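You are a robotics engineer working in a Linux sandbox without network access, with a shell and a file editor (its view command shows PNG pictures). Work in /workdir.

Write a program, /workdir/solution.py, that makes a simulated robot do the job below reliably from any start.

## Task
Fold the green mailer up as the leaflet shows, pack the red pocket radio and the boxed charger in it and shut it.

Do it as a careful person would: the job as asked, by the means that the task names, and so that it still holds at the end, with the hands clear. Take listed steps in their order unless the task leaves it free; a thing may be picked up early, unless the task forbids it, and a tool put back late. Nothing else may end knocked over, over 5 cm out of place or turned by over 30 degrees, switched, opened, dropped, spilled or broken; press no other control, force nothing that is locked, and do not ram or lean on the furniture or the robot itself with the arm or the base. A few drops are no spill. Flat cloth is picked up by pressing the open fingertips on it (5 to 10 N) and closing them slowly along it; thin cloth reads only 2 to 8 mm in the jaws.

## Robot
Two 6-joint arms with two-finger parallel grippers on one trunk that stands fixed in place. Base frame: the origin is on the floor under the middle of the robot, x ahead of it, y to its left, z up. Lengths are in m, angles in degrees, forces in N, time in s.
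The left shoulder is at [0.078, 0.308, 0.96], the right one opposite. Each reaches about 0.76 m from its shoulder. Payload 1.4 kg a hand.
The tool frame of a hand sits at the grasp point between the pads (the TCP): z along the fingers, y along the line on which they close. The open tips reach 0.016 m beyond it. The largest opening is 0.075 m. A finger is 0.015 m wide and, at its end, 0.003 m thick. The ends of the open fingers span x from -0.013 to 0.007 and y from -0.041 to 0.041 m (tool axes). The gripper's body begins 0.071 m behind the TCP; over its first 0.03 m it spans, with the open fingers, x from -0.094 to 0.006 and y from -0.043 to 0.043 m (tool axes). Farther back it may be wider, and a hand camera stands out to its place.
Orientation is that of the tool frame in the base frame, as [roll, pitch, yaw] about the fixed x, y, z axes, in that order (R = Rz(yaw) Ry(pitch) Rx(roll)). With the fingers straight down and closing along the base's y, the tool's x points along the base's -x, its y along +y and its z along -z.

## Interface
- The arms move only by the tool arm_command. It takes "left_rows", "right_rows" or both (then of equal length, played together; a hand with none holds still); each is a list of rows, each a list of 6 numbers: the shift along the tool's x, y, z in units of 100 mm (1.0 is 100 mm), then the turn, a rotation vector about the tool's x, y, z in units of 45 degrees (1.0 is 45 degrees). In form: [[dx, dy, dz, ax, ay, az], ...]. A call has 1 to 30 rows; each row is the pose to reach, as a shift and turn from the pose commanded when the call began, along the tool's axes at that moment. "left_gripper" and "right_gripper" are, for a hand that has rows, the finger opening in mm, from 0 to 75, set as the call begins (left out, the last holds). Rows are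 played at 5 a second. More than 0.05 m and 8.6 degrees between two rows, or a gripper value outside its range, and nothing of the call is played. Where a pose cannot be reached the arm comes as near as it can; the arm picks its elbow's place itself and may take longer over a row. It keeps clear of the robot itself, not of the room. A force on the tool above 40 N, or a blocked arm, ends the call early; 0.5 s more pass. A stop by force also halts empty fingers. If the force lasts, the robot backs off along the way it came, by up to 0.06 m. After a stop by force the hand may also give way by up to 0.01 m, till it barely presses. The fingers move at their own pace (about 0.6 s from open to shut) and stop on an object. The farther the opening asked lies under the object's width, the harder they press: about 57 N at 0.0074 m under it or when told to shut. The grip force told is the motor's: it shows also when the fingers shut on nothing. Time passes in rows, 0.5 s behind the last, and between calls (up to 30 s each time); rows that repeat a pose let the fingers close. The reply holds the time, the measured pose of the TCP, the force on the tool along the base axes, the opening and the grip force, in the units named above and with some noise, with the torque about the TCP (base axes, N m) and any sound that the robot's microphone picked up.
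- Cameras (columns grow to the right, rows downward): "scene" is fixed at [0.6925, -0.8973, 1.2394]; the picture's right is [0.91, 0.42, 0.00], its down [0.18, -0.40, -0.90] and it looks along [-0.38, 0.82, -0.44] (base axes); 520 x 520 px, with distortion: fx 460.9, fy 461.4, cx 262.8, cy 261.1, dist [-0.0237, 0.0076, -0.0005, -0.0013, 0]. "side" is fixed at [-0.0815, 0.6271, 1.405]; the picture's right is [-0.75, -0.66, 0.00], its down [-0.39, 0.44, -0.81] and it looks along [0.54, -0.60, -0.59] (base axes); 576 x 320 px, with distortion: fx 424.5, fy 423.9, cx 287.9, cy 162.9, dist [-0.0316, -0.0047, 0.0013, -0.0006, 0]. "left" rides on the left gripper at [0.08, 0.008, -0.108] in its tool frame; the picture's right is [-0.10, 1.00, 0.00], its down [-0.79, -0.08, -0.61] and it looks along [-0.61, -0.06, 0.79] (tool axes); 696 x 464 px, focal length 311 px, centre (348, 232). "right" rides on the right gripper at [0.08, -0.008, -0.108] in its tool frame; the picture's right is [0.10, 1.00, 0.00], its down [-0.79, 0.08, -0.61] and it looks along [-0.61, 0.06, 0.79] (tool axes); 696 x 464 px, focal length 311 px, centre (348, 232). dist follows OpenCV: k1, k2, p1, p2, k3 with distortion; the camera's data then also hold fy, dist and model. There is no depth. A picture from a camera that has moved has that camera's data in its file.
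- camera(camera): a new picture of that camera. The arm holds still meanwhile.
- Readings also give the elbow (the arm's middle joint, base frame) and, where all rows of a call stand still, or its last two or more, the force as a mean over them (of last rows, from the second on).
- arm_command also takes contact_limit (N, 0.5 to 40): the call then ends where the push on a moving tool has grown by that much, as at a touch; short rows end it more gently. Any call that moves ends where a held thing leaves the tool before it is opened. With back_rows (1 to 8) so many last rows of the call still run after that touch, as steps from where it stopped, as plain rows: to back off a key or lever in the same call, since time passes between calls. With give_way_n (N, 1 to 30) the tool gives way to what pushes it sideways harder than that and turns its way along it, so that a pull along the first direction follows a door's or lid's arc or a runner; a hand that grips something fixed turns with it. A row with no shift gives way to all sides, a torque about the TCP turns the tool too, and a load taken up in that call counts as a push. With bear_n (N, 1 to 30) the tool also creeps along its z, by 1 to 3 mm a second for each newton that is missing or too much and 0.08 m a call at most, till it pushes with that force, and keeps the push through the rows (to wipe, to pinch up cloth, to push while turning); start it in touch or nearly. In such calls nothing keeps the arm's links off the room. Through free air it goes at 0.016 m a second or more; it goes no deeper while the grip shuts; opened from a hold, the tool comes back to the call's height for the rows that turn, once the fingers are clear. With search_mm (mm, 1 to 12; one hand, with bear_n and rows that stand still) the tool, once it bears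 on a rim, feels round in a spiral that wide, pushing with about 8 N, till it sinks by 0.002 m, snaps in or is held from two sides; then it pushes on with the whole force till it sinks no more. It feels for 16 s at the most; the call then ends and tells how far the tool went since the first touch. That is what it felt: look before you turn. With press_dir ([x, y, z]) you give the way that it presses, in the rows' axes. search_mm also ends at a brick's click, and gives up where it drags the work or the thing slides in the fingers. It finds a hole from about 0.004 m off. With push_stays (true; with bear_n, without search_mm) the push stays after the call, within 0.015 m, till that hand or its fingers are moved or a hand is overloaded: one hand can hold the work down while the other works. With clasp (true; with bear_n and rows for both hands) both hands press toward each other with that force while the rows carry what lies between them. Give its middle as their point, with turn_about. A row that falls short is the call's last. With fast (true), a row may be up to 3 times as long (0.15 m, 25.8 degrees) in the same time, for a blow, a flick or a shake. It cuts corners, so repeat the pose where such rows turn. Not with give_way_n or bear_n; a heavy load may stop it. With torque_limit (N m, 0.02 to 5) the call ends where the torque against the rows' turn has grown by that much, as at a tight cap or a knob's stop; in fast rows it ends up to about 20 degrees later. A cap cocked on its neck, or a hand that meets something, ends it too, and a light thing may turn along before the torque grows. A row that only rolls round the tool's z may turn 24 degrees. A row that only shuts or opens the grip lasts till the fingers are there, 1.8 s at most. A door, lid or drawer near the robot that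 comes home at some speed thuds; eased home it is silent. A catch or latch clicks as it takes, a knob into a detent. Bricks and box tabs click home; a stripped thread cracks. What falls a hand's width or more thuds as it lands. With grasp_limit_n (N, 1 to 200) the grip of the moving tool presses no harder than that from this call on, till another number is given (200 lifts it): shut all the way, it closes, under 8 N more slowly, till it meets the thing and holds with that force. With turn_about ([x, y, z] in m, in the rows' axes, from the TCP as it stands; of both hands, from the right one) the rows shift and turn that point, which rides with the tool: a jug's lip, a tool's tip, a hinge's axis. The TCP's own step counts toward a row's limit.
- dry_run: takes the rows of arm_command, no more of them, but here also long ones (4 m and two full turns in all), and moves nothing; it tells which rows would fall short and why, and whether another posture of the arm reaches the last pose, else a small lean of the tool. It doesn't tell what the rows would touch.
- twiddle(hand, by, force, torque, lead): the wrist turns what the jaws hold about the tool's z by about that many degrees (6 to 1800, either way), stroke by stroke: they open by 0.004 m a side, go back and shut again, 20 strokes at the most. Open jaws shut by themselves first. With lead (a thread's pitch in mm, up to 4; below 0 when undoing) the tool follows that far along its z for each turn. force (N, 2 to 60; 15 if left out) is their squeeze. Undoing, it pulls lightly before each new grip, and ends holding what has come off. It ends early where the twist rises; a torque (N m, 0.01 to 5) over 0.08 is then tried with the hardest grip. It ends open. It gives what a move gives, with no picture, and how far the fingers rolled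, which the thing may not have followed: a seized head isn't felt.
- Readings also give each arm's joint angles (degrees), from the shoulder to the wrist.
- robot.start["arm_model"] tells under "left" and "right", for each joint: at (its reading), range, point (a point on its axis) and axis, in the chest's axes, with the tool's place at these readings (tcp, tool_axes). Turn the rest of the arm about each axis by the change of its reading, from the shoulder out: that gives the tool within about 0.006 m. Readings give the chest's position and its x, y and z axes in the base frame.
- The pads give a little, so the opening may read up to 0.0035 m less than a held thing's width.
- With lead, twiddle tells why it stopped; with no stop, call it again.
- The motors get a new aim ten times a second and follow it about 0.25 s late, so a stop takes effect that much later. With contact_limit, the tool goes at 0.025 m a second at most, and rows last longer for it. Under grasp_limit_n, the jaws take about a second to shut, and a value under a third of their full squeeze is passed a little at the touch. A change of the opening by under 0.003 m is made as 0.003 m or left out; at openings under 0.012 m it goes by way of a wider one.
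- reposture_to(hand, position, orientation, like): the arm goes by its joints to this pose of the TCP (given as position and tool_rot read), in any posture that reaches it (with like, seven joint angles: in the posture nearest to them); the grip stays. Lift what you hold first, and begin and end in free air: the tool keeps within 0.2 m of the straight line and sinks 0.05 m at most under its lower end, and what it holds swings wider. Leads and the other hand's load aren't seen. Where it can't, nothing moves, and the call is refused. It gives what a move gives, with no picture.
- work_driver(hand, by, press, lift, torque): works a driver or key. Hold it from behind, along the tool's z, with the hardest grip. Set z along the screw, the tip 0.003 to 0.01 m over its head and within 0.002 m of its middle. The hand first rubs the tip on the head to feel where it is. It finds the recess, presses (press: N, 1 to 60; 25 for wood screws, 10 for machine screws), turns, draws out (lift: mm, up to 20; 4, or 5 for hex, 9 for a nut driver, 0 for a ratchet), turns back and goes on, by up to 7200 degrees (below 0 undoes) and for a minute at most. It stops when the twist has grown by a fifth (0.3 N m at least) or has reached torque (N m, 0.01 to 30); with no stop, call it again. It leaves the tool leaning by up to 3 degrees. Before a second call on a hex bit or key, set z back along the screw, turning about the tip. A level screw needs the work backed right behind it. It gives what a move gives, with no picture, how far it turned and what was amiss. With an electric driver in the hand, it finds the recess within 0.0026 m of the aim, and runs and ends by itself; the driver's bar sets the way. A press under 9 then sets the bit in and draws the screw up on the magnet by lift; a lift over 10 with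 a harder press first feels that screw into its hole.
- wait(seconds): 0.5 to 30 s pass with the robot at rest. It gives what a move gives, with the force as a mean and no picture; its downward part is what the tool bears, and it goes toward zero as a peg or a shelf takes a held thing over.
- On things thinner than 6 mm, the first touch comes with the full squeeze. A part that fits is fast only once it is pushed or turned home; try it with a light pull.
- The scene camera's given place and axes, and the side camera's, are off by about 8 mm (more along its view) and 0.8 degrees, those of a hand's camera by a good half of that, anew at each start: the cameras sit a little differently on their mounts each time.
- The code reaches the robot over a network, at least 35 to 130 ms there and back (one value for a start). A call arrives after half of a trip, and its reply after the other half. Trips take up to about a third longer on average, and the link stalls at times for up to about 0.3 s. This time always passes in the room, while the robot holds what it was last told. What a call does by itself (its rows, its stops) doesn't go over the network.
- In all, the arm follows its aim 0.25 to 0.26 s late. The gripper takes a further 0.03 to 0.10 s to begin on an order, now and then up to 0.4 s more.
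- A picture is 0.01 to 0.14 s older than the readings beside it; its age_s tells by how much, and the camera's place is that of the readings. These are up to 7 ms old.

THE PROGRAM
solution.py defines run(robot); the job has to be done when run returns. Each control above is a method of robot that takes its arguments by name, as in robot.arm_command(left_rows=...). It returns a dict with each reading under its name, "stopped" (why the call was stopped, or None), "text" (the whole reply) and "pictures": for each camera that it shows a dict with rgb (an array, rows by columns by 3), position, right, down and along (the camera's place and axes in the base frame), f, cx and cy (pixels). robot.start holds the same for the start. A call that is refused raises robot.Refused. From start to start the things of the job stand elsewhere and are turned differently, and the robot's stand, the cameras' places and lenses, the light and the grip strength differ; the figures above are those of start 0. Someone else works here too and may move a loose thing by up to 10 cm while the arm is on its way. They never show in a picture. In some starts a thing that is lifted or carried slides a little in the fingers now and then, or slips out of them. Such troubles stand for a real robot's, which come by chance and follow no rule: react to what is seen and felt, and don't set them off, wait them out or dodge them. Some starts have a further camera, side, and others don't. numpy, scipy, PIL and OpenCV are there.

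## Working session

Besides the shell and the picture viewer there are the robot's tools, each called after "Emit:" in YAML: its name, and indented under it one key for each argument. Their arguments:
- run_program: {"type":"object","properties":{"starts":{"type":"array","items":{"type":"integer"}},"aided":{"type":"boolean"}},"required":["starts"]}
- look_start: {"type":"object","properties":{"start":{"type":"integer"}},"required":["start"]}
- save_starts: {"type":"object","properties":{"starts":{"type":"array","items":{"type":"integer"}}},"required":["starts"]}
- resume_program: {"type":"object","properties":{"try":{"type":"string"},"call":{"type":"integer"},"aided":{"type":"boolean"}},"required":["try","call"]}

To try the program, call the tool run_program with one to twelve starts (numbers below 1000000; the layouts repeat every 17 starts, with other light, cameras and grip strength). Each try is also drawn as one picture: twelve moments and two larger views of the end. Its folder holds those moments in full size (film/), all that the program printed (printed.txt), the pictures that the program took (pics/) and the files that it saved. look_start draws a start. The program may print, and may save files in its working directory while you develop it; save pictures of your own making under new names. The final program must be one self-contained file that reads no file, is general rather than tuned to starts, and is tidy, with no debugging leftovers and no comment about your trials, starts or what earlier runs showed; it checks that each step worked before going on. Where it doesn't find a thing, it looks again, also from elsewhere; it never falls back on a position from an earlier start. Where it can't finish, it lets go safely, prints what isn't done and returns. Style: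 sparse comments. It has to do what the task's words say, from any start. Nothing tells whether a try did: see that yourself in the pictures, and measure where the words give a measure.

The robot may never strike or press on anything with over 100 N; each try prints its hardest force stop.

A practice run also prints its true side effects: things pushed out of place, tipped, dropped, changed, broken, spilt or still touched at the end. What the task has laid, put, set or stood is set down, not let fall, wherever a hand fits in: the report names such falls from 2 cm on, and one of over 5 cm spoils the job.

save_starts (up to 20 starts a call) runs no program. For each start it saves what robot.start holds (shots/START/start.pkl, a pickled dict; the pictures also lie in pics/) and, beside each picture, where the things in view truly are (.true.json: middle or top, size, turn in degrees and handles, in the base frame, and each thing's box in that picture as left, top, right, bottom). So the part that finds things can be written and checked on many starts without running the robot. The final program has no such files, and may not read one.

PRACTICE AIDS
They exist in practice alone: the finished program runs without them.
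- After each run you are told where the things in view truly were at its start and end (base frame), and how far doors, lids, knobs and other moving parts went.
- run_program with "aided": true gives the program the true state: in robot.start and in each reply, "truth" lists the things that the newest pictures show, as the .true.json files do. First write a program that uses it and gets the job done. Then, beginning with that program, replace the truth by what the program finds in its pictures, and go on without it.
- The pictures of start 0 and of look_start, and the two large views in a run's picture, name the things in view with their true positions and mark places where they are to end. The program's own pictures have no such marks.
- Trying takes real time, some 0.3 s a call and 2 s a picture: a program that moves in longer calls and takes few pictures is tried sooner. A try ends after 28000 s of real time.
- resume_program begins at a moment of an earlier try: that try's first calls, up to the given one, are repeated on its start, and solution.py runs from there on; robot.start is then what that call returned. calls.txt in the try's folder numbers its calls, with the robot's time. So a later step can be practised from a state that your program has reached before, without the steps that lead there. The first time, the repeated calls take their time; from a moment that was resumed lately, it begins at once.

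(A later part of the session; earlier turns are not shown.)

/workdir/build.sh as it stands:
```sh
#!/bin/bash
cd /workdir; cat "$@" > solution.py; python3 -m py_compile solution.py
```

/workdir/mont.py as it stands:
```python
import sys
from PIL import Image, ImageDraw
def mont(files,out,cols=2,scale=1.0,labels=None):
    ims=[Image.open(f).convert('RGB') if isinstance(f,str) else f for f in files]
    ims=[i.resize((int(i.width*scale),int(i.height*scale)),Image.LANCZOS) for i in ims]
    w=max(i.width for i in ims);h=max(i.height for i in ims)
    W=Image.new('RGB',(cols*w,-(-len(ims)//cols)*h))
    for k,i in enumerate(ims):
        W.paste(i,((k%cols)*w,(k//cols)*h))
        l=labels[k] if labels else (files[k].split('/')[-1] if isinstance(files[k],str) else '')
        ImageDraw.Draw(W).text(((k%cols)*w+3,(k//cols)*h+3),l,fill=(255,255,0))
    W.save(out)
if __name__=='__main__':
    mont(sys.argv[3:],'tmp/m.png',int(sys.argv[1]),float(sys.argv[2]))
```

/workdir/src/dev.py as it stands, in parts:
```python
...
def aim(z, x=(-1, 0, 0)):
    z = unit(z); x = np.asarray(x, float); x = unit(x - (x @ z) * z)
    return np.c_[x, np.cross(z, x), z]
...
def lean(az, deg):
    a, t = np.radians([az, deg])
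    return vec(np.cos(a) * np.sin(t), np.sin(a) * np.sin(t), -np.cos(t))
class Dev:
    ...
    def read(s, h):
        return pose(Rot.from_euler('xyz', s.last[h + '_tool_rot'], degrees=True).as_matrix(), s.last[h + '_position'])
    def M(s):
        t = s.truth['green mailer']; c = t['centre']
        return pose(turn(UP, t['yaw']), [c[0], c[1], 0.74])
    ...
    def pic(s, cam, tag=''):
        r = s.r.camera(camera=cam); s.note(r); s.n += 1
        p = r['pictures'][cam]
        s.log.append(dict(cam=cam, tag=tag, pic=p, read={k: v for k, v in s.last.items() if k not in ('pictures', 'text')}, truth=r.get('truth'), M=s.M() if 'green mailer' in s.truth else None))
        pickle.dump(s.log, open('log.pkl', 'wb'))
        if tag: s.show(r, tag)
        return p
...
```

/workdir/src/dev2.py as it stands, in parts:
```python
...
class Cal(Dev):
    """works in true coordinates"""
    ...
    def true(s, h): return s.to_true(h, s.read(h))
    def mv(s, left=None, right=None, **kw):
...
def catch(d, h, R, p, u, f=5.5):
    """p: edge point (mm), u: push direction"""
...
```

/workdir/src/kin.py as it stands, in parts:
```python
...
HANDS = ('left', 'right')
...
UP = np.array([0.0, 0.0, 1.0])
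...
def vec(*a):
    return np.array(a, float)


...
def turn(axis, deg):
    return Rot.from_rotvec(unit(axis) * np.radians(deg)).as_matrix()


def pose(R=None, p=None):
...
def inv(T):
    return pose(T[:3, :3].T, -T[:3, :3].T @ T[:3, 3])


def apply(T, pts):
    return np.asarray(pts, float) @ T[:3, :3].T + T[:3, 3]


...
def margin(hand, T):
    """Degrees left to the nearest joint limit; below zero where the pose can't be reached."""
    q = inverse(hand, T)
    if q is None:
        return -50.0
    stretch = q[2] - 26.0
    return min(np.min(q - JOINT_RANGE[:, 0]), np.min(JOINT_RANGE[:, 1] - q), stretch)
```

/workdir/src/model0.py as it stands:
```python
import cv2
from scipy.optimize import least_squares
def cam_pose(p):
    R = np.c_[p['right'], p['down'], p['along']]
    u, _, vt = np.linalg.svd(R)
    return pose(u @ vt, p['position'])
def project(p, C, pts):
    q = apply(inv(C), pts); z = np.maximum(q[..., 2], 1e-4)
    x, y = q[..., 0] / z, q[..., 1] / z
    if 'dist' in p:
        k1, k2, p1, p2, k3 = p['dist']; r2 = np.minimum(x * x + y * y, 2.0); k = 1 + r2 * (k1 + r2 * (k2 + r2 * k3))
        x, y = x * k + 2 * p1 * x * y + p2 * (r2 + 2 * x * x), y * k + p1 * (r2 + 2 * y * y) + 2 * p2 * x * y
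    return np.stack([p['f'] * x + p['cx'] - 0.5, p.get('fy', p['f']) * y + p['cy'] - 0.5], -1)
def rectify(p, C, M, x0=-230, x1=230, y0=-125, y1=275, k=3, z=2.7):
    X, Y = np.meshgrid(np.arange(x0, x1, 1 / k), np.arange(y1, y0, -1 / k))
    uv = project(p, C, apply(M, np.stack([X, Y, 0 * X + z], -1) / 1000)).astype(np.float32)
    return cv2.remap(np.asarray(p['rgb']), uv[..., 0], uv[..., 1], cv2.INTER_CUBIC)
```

Emit:
run_program:
  starts: [3]
  aided: true

```text
start 3: the program ran to its end; ended at 152 s after 59 calls; force stops 0; side effects: order box front is still touched; picture: runs/011_start3/film.png
truly, at the start (base frame, m): green mailer middle [0.428, 0.02, 0.741], turned -82.0 degrees; red pocket radio middle [0.429, -0.362, 0.749], turned 87.0 degrees; green mailer inside top [0.432, 0.02, 0.743], turned -82.0 degrees; boxed charger middle [0.352, 0.433, 0.748], turned -139.0 degrees; green mailer right front ear middle [0.365, -0.103, 0.741], turned to -0.0 degrees (shut 90.0, open 0.0); green mailer front wall middle [0.348, 0.008, 0.741], turned to 0.0 degrees (shut 90.0, open 0.0); green mailer right outer wall middle [0.445, -0.102, 0.741], turned to -0.0 degrees (shut 90.0, open 0.0); green mailer right wall top middle [0.449, -0.134, 0.741], turned to -0.0 degrees (shut 90.0, open 0.0); green mailer right inner wall middle [0.454, -0.165, 0.741], turned to -0.0 degrees (shut 90.0, open 0.0); green mailer left front ear middle [0.333, 0.12, 0.741], turned to -0.0 degrees (shut 90.0, open 0.0); green mailer left inner wall middle [0.401, 0.204, 0.741], turned to -0.0 degrees (shut 90.0, open 0.0); green mailer left wall top middle [0.406, 0.173, 0.741], turned to -0.0 degrees (shut 90.0, open 0.0); green mailer left outer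 wall middle [0.41, 0.141, 0.741], turned to -0.0 degrees (shut 90.0, open 0.0); green mailer right back ear middle [0.522, -0.08, 0.741], turned to 0.0 degrees (shut 90.0, open 0.0); green mailer back wall middle [0.507, 0.031, 0.741], turned to -0.0 degrees (shut 90.0, open 0.0); green mailer left back ear middle [0.49, 0.142, 0.741], turned to 0.0 degrees (shut 90.0, open 0.0)
truly, at the end (base frame, m): green mailer middle [0.427, 0.02, 0.742], turned -82.0 degrees; red pocket radio middle [0.429, -0.362, 0.749], turned 87.0 degrees; green mailer inside top [0.431, 0.021, 0.743], turned -82.0 degrees; boxed charger middle [0.352, 0.433, 0.748], turned -139.0 degrees; green mailer front wall middle [0.348, 0.009, 0.741], turned to -0.0 degrees (shut 90.0, open 0.0); green mailer right front ear middle [0.362, -0.085, 0.763], turned to 77.7 degrees (shut 90.0, open 0.0); green mailer right wall top middle [0.449, -0.133, 0.742], turned to -0.0 degrees (shut 90.0, open 0.0); green mailer right inner wall middle [0.454, -0.164, 0.742], turned to -0.0 degrees (shut 90.0, open 0.0); green mailer right outer wall middle [0.445, -0.101, 0.742], turned to 0.0 degrees (shut 90.0, open 0.0); green mailer left front ear middle [0.333, 0.12, 0.742], turned to 0.0 degrees (shut 90.0, open 0.0); green mailer left outer wall middle [0.41, 0.142, 0.742], turned to -0.0 degrees (shut 90.0, open 0.0); green mailer back wall middle [0.507, 0.032, 0.742], turned to -0.0 degrees (shut 90.0, open 0.0); green mailer right back ear middle [0.522, -0.08, 0.742], turned to 0.0 degrees (shut 90.0, open 0.0); green mailer left wall top middle [0.406, 0.174, 0.742], turned to -0.0 degrees (shut 90.0, open 0.0); green mailer left back ear middle [0.49, 0.143, 0.742], turned to 0.0 degrees (shut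 90.0, open 0.0); green mailer left inner wall middle [0.401, 0.205, 0.742], turned to -0.0 degrees (shut 90.0, open 0.0)
truly, parts that move: green mailer right front ear turns from 90 (shut) to 0 (open) degrees: -0 at the start, -0 to 146.7 on the way, 77.7 at the end; green mailer front wall turns from 90 (shut) to 0 (open) degrees: 0 at the start, 0 to 0 on the way, -0 at the end; green mailer right outer wall turns from 90 (shut) to 0 (open) degrees: -0 at the start, -0 to -0 on the way, 0 at the end; green mailer right wall top turns from 90 (shut) to 0 (open) degrees: -0 at the start, -0 to -0 on the way, -0 at the end; green mailer right inner wall turns from 90 (shut) to 0 (open) degrees: -0 at the start, -0 to -0 on the way, -0 at the end; green mailer left front ear turns from 90 (shut) to 0 (open) degrees: -0 at the start, -0 to -0 on the way, 0 at the end; green mailer left inner wall turns from 90 (shut) to 0 (open) degrees: -0 at the start, -0 to -0 on the way, -0 at the end; green mailer left wall top turns from 90 (shut) to 0 (open) degrees: -0 at the start, -0 to -0 on the way, -0 at the end
#3 l [ 58.  -77.6   1.9] lag [-41.7 -22.3 -47.2] F [-1.  -0.1 13.2] w 0.0 
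tilt 30 6
#10 r [135.3 -76.1  -1. ] lag [-20.   -2.7   2.9] F [7.  0.6 2.8] w 30.8 
#11 r [114.3 -79.   23.1] lag [-4.9 -0.7  4.1] F [-0.3  1.2 -0.8] w 30.5 
    arc M[0.428, 0.02, 0.742] y-82.0 t0
tilt 15 6
#20 r [135.2 -76.3  -0.9] lag [-24.7   1.1   1.8] F [6.1 0.9 1.3] w 30.8 
#21 r [130.7 -76.3  20.2] lag [-26.1  -0.3   6.5] F [ 4.9  0.4 -0.7] w 30.8 
    arc M[0.428, 0.02, 0.742] y-82.0 t0 rfe=26.0
#23 r [143.8 -76.1  36.2] lag [-2.6  0.1  2.9] F [-0.4  1.  -1.1] w 30.5 
    off M[0.428, 0.02, 0.742] y-82.0 t0 rfe=7.1
    10s M[0.428, 0.02, 0.742] y-82.0 t0 rfe=7.1
#29 r [115.9 -75.7  24.2] lag [-8.4 -0.3  5.3] F [ 2.5  0.6 -0. ] w 0.0 
    arc60 M[0.427, 0.02, 0.742] y-82.0 t0 rfe=48.8
    off M[0.427, 0.02, 0.742] y-82.0 t0 rfe=22.4
    10s M[0.427, 0.02, 0.742] y-82.0 t0 rfe=22.4
#35 r [ 93.2 -76.1  31.5] lag [-3.2  0.1  2.7] F [ 1.4  2.2 -1.8] w 0.0 
    arc90 M[0.427, 0.02, 0.742] y-82.0 t0 rfe=85.7
    off M[0.427, 0.02, 0.742] y-82.0 t0 rfe=43.4
    10s M[0.427, 0.02, 0.742] y-82.0 t0 rfe=43.4
#41 r [ 74.6 -75.8  30.4] lag [-2.1 -0.2 -1. ] F [ 1.  -1.5  1.3] w 0.0 
    arc120 M[0.427, 0.02, 0.742] y-82.0 t0 rfe=116.9
    off M[0.427, 0.02, 0.742] y-82.0 t0 rfe=60.8
    10s M[0.427, 0.02, 0.742] y-82.0 t0 rfe=60.8
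#47 r [ 61.2 -74.1  19.4] lag [-1.5 -1.9 -2.8] F [ 1.5 -0.2  1.6] w 0.0 
    arc150 M[0.427, 0.02, 0.742] y-82.0 t0 rfe=146.7
    off M[0.427, 0.02, 0.742] y-82.0 t0 rfe=77.7
    10s M[0.427, 0.02, 0.742] y-82.0 t0 rfe=77.7
    40s M[0.427, 0.02, 0.742] y-82.0 t0 rfe=77.7
    40s M[0.427, 0.02, 0.742] y-82.0 t0 rfe=77.7
```

```bash
cd /workdir
cat > src/e6.py <<'EOF'
def run(robot):
    d = Cal(robot, 3); d.M0 = d.M()
    c = vec(0.36,-0.06,0.80)
    d.mv(left=pose(aim(lean(0,0)), (0.3,0.3,0.92)),right=pose(aim(lean(0,0)), (0.3,-0.3,0.92)),lg=75,rg=75,quiet=True)
    L = pose(aim(lean(-90,5),(0,1,0)), (0.33,0.15,0.90))
    L2 = pose(aim(lean(-90,-15),(0,1,0)), (0.33,0.12,0.92))
    for (z,x,g,p) in [(lean(90,50),(-1,0,0),75,(0.36,-0.02,0.80)),(lean(90,50),(0,1,0),75,(0.36,-0.02,0.80)),(lean(90,50),(0,1,0),0,(0.36,-0.02,0.80)),(lean(90,50),(-1,0,0),0,(0.36,-0.02,0.80)),(lean(90,0),(-1,0,0),0,(0.33,-0.04,0.77)),(lean(90,0),(0,-1,0),40,(0.33,-0.04,0.77))]:
        if x==(0,1,0): x=(0,-1,0)
        T=pose(aim(z,x),p)
        if margin('right',T)<0: print('skip');continue
        d.mv(right=T,left=L,rg=g,hold=4,quiet=True); d.pic('left'); d.log[-1]['true']={h:d.true(h) for h in HANDS}; d.pic('right'); d.log[-1]['true']={h:d.true(h) for h in HANDS}
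    pickle.dump(d.log, open('log.pkl', 'wb'))
EOF
./build.sh src/kin.py src/dev.py src/dev2.py src/e6.py
```

```text
(no output)
```

Emit:
run_program:
  starts: [3]
  aided: true

```text
start 3: the program ran to its end; ended at 22 s after 19 calls; force stops 0; side effects: none; picture: runs/012_start3/film.png
truly, at the start (base frame, m): green mailer middle [0.428, 0.02, 0.741], turned -82.0 degrees; red pocket radio middle [0.429, -0.362, 0.749], turned 87.0 degrees; green mailer inside top [0.432, 0.02, 0.743], turned -82.0 degrees; boxed charger middle [0.352, 0.433, 0.748], turned -139.0 degrees; green mailer right front ear middle [0.365, -0.103, 0.741], turned to -0.0 degrees (shut 90.0, open 0.0); green mailer front wall middle [0.348, 0.008, 0.741], turned to 0.0 degrees (shut 90.0, open 0.0); green mailer right outer wall middle [0.445, -0.102, 0.741], turned to -0.0 degrees (shut 90.0, open 0.0); green mailer right wall top middle [0.449, -0.134, 0.741], turned to -0.0 degrees (shut 90.0, open 0.0); green mailer right inner wall middle [0.454, -0.165, 0.741], turned to -0.0 degrees (shut 90.0, open 0.0); green mailer left front ear middle [0.333, 0.12, 0.741], turned to -0.0 degrees (shut 90.0, open 0.0); green mailer left inner wall middle [0.401, 0.204, 0.741], turned to -0.0 degrees (shut 90.0, open 0.0); green mailer left wall top middle [0.406, 0.173, 0.741], turned to -0.0 degrees (shut 90.0, open 0.0); green mailer left outer wall middle [0.41, 0.141, 0.741], turned to -0.0 degrees (shut 90.0, open 0.0); green mailer right back ear middle [0.522, -0.08, 0.741], turned to 0.0 degrees (shut 90.0, open 0.0); green mailer back wall middle [0.507, 0.031, 0.741], turned to -0.0 degrees (shut 90.0, open 0.0); green mailer left back ear middle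 [0.49, 0.142, 0.741], turned to 0.0 degrees (shut 90.0, open 0.0)
truly, at the end (base frame, m): green mailer middle [0.428, 0.02, 0.741], turned -82.0 degrees; red pocket radio middle [0.429, -0.362, 0.749], turned 87.0 degrees; green mailer inside top [0.432, 0.02, 0.743], turned -82.0 degrees; boxed charger middle [0.352, 0.433, 0.748], turned -139.0 degrees; green mailer front wall middle [0.348, 0.008, 0.741], turned to 0.0 degrees (shut 90.0, open 0.0); green mailer right front ear middle [0.365, -0.103, 0.741], turned to -0.0 degrees (shut 90.0, open 0.0); green mailer right outer wall middle [0.445, -0.102, 0.741], turned to -0.0 degrees (shut 90.0, open 0.0); green mailer right wall top middle [0.449, -0.134, 0.741], turned to -0.0 degrees (shut 90.0, open 0.0); green mailer left front ear middle [0.333, 0.12, 0.741], turned to -0.0 degrees (shut 90.0, open 0.0); green mailer right inner wall middle [0.454, -0.165, 0.741], turned to -0.0 degrees (shut 90.0, open 0.0); green mailer left wall top middle [0.406, 0.173, 0.741], turned to -0.0 degrees (shut 90.0, open 0.0); green mailer left outer wall middle [0.41, 0.141, 0.741], turned to -0.0 degrees (shut 90.0, open 0.0); green mailer left inner wall middle [0.401, 0.204, 0.741], turned to -0.0 degrees (shut 90.0, open 0.0); green mailer back wall middle [0.507, 0.031, 0.741], turned to -0.0 degrees (shut 90.0, open 0.0); green mailer right back ear middle [0.522, -0.08, 0.741], turned to 0.0 degrees (shut 90.0, open 0.0); green mailer left back ear middle [0.49, 0.142, 0.741], turned to 0.0 degrees (shut 90.0, open 0.0)
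truly, parts that move: green mailer right front ear turns from 90 (shut) to 0 (open) degrees: -0 at the start, -0 to -0 on the way, -0 at the end; green mailer front wall turns from 90 (shut) to 0 (open) degrees: 0 at the start, 0 to 0 on the way, 0 at the end; green mailer right outer wall turns from 90 (shut) to 0 (open) degrees: -0 at the start, -0 to -0 on the way, -0 at the end; green mailer right wall top turns from 90 (shut) to 0 (open) degrees: -0 at the start, -0 to -0 on the way, -0 at the end; green mailer right inner wall turns from 90 (shut) to 0 (open) degrees: -0 at the start, -0 to -0 on the way, -0 at the end; green mailer left front ear turns from 90 (shut) to 0 (open) degrees: -0 at the start, -0 to -0 on the way, -0 at the end; green mailer left inner wall turns from 90 (shut) to 0 (open) degrees: -0 at the start, -0 to -0 on the way, -0 at the end; green mailer left wall top turns from 90 (shut) to 0 (open) degrees: -0 at the start, -0 to -0 on the way, -0 at the end
```

```bash
cd /workdir; cat > t6.py <<'EOF'
exec(open('src/kin.py').read());exec(open('src/model0.py').read())
import pickle
from mont import mont
from PIL import Image
def se3(x): return pose(Rot.from_rotvec(np.radians(x[:3])).as_matrix(), np.asarray(x[3:]) / 1000)
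L=pickle.load(open('runs/012_start3/log.pkl','rb'))
ims=[]
for e in L:
    if e['cam']!='left': continue
    p=e['pic'];T=pose(Rot.from_euler('xyz',e['read']['left_tool_rot'],degrees=True).as_matrix(),e['read']['left_position'])
    C=e['true']['left']@inv(T)@cam_pose(p)@se3([-0.15,-0.05,-0.07,-1.31,1.66,4.52])
    G=e['true']['right'];w=e['read']['right_grip_width']*500
    k=2
    im=cv2.resize((255*(np.asarray(p['rgb'])/255)**0.55).astype(np.uint8),None,fx=k,fy=k,interpolation=cv2.INTER_CUBIC)
    def line(a,b,c):
        u=(project(p,C,apply(G,np.array([a,b])/1000))+.5)*k
        cv2.line(im,tuple(u[0].astype(int)),tuple(u[1].astype(int)),c,1)
    for s in (1,-1):
        secs=[(16,-8,4,3),(0,-13,6,6),(-20,-25,6,11),(-60,-70,6,26),(-71,-80,6,26)]
        P=[[(x0,s*w,z),(x1,s*w,z),(x1,s*(w+t),z),(x0,s*(w+t),z)] for z,x0,x1,t in secs]
        for i,q in enumerate(P):
            for j in range(4):
                line(q[j],q[(j+1)%4],(255,0,0))
                if i: line(q[j],P[i-1][j],(255,0,0))
    u=(project(p,C,apply(G,np.array([-0.03,0,-0.06])))*k).astype(int)
    ims.append(Image.fromarray(im).crop((u[0]-320,u[1]-300,u[0]+320,u[1]+300)))
mont(ims,'tmp/m.png',3)
EOF
python3 t6.py
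```

```text
(no output)
```

View /workdir/tmp/m.png

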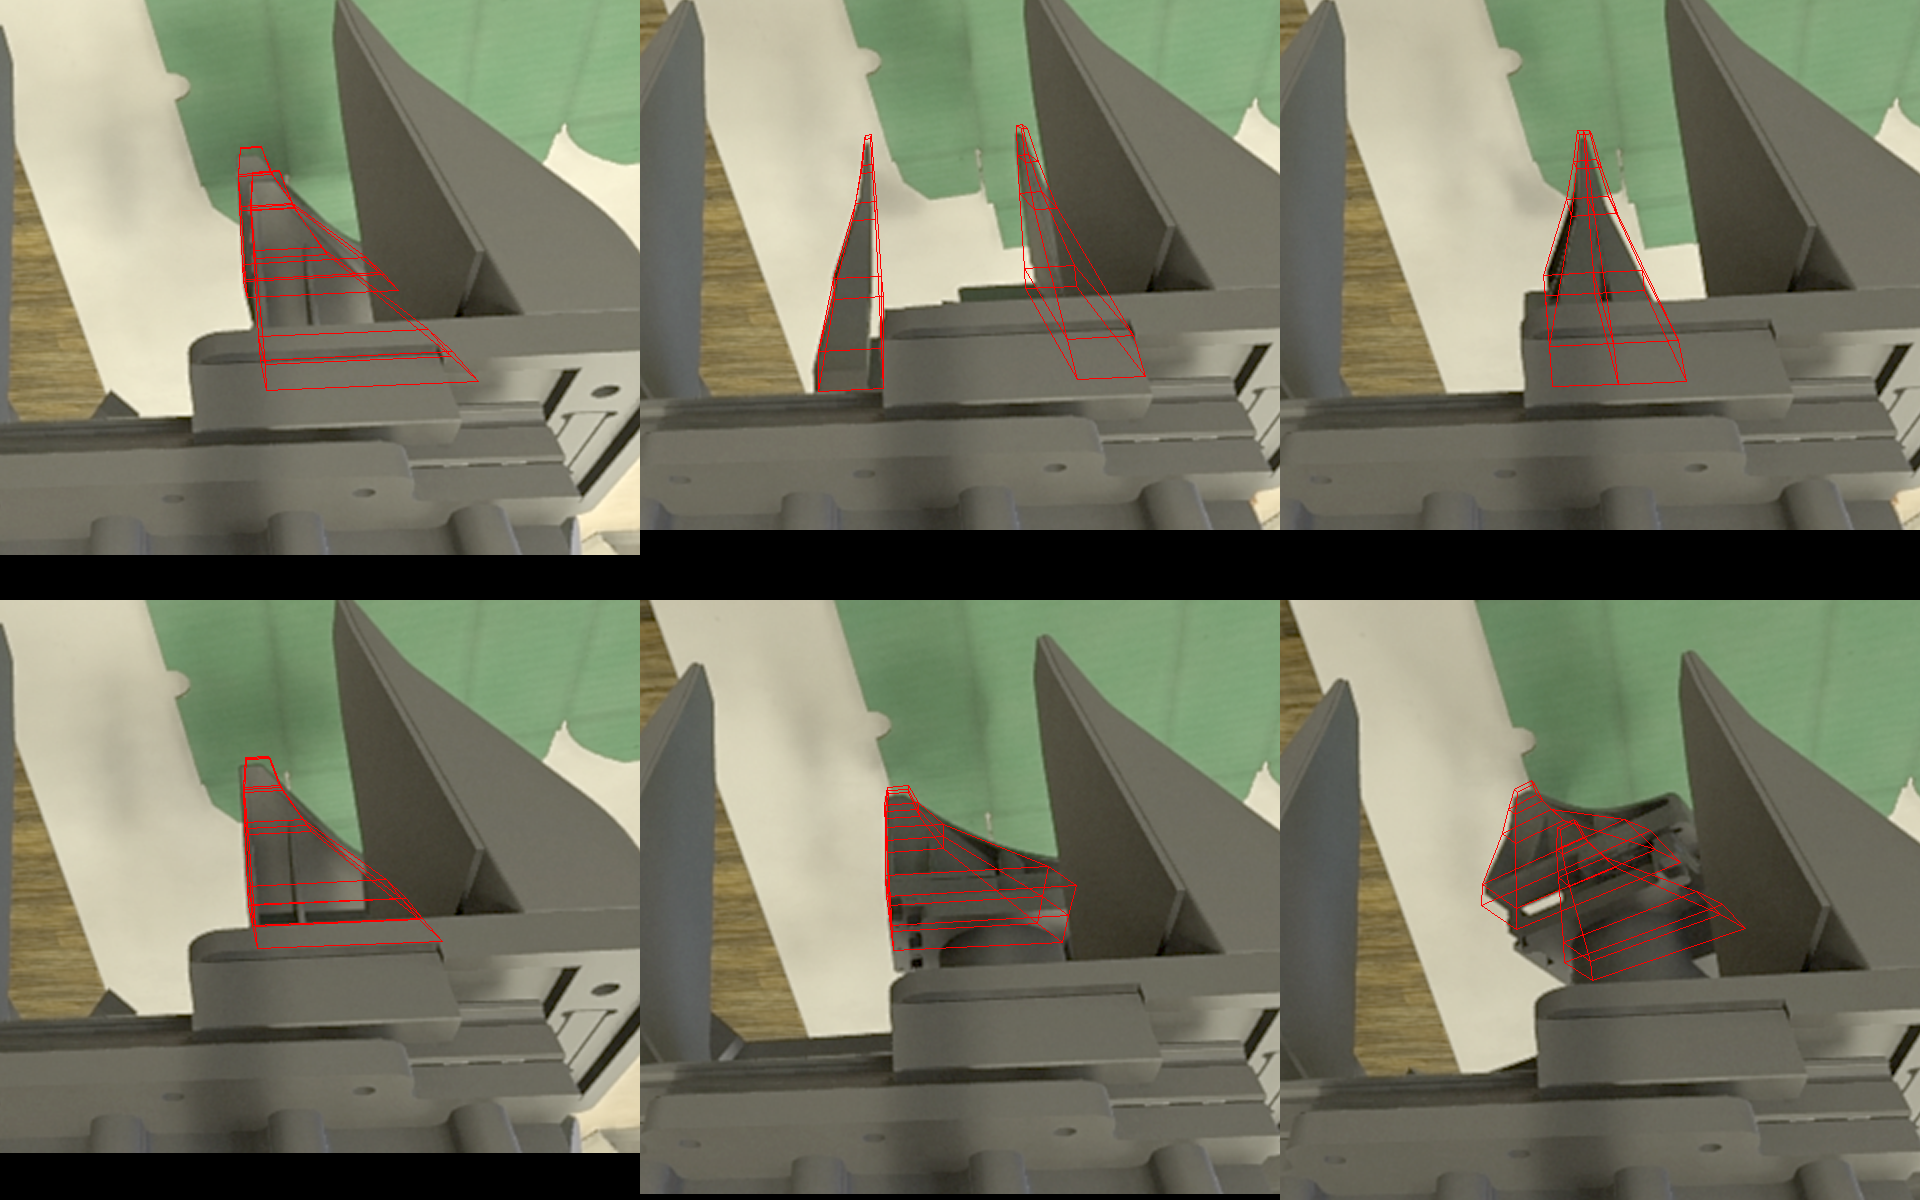

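```bash
cd /workdir
cat > t7.py <<'EOF'
exec(open('src/kin.py').read());exec(open('src/model0.py').read())
import pickle
from mont import mont
from PIL import Image
ims=[]
M=pose(turn(UP,-90),(0,0,0.74))
for s in range(17):
    d=pickle.load(open(f'shots/{s}/start.pkl','rb'))
    a=[rectify(d['pictures'][c],cam_pose(d['pictures'][c]),M,-750,750,50,900,0.32,0) for c in ('scene','side')]
    im=np.maximum(a[0],a[1]).copy()
    for x in (200,400,600,800): cv2.line(im,(0,int((900-x)*.32)),(480,int((900-x)*.32)),(0,0,255),1)
    for y in (-400,-200,0,200,400): cv2.line(im,(int((750+y)*.32),0),(int((750+y)*.32),300),(0,0,255),1)
    ims.append(Image.fromarray(im))
mont(ims,'tmp/m.png',4,labels=[str(i) for i in range(17)])
EOF
python3 t7.py
```

```text
(no output)
```

View /workdir/tmp/m.png

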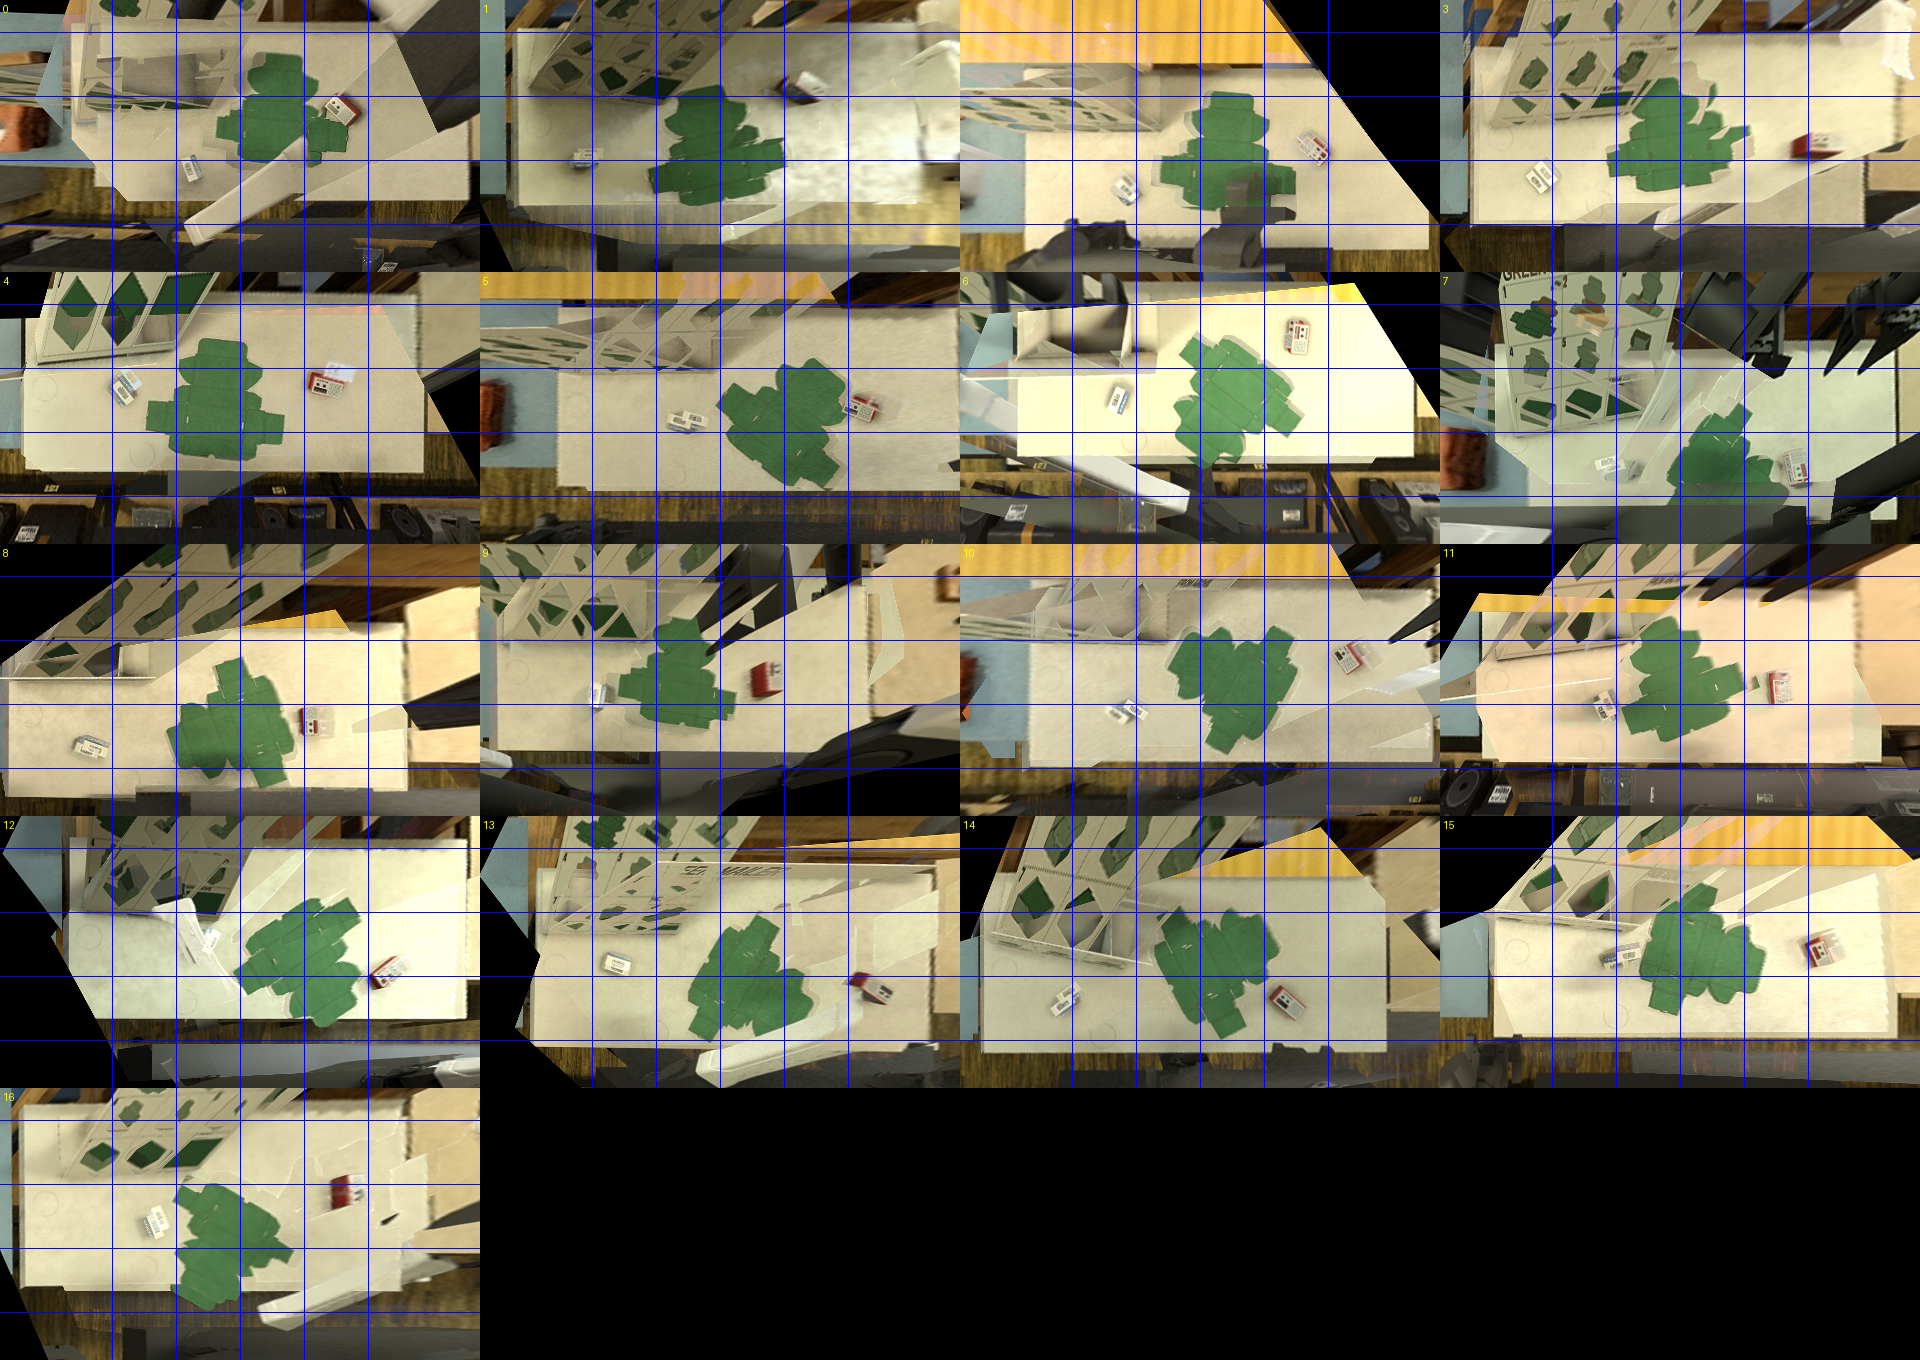

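```bash
cd /workdir; ls; ls src runs; cat src/kin.py
```

```text
__pycache__
build.sh
geo0.py
mont.py
pics
runs
shots
solution.py
src
start0
t1.py
t2.py
t3.py
t4.py
t5.py
t6.py
t7.py
tmp
runs:
002_start0
003_start3
004_start2
004_start3
005_start3
006_start3
007_start3
008_start3
009_start3
010_start3
011_start3
012_start3

src:
dev.py
dev2.py
e1.py
e2.py
e3.py
e4.py
e5.py
e6.py
kin.py
model0.py
import numpy as np
from scipy.spatial.transform import Rotation as Rot

HANDS = ('left', 'right')
SIDE = {'left': 1.0, 'right': -1.0}
UP = np.array([0.0, 0.0, 1.0])
JOINT_RANGE = np.array([[-148, 173], [-88, 118], [2, 175], [-88, 88], [2, 178], [-118, 118]], float)


def vec(*a):
    return np.array(a, float)


def unit(v):
    return np.asarray(v, float) / np.linalg.norm(v)


def turn(axis, deg):
    return Rot.from_rotvec(unit(axis) * np.radians(deg)).as_matrix()


def pose(R=None, p=None):
    T = np.eye(4)
    if R is not None:
        T[:3, :3] = R
    if p is not None:
        T[:3, 3] = p
    return T


def inv(T):
    return pose(T[:3, :3].T, -T[:3, :3].T @ T[:3, 3])


def apply(T, pts):
    return np.asarray(pts, float) @ T[:3, :3].T + T[:3, 3]


def about(point, axis, deg):
    R = turn(axis, deg)
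    return pose(R, np.asarray(point, float) - R @ point)


def wrap(deg):
    return (deg + 180.0) % 360.0 - 180.0


def yaw_of(T):
    return np.degrees(np.arctan2(T[1, 0], T[0, 0]))


def rotvec(R):
    return Rot.from_matrix(R[:3, :3]).as_rotvec()


def blend(A, B, s):
    R = A[:3, :3] @ Rot.from_rotvec(s * rotvec(A[:3, :3].T @ B[:3, :3])).as_matrix()
    return pose(R, A[:3, 3] + s * (B[:3, 3] - A[:3, 3]))


def gap(A, B):
    return np.linalg.norm(A[:3, 3] - B[:3, 3]), np.degrees(np.linalg.norm(rotvec(A[:3, :3].T @ B[:3, :3])))


def joint_lines(hand):
    s = SIDE[hand]
    y, z = 0.3 * s, 0.96
    return [(vec(0.06, y, z), vec(0, 0, -s)), (vec(0.08, y, z), vec(0, 1, 0)),
            (vec(0.08, y, z + 0.264), vec(0, 1, 0)), (vec(0.325, y, z + 0.324), vec(0, 1, 0)),
            (vec(0.399, y, z + 0.324), vec(0, 0, s)), (vec(0.399, y, z + 0.324), vec(-s, 0, 0))]


HOME = vec(0, 0, 90, 0, 90, 0)
TOOL_HOME = np.array([[0.0, 0, 1], [0, 1, 0], [-1, 0, 0]])


def forward(hand, q):
    """Tool pose and the joints' lines for six joint angles."""
    T, lines = np.eye(4), []
    for (p, a), d in zip(joint_lines(hand), np.asarray(q) - HOME):
        lines.append((apply(T, p), T[:3, :3] @ a))
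        T = T @ about(p, a, d)
    return T @ pose(TOOL_HOME, vec(0.5653, 0.3 * SIDE[hand], 1.24)), lines


def inverse(hand, T):
    """Joint angles for a tool pose (elbow up), or None where it is too far."""
    s = SIDE[hand]
    w = apply(T, vec(-0.044, 0, -0.1663)) - vec(0.06, 0.3 * s, 0.96)
    heading = np.arctan2(w[1], w[0])
    c, n = np.cos(heading), np.sin(heading)
    R = np.array([[c, n, 0], [-n, c, 0], [0, 0, 1]]) @ T[:3, :3]
    swing = np.arcsin(np.clip(R[1, 2], -1, 1))
    pitch = np.arctan2(-R[2, 2], R[0, 2])
    r = np.hypot(w[0], w[1]) - 0.02 - 0.074 * np.cos(pitch)
    h = w[2] + 0.074 * np.sin(pitch)
    a, b, d = 0.264, np.hypot(0.245, 0.06), np.hypot(r, h)
    if not abs(a - b) + 0.01 < d < a + b:
        return None
    q2 = np.arctan2(r, h) - np.arccos((a * a + d * d - b * b) / (2 * a * d))
    q3 = np.pi - np.arccos((a * a + b * b - d * d) / (2 * a * b)) + np.arctan2(0.06, 0.245)
    q4 = pitch - q2 - q3 + np.pi / 2
    y5 = vec(-np.sin(swing) * np.cos(pitch), np.cos(swing), np.sin(swing) * np.sin(pitch))
    roll = np.arctan2(-R[:, 0] @ y5 * -1, R[:, 1] @ y5)
    return np.degrees([-s * heading, q2, q3, q4, np.pi / 2 + s * swing, -s * roll])


def margin(hand, T):
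    """Degrees left to the nearest joint limit; below zero where the pose can't be reached."""
    q = inverse(hand, T)
    if q is None:
        return -50.0
    stretch = q[2] - 26.0
    return min(np.min(q - JOINT_RANGE[:, 0]), np.min(JOINT_RANGE[:, 1] - q), stretch)
```

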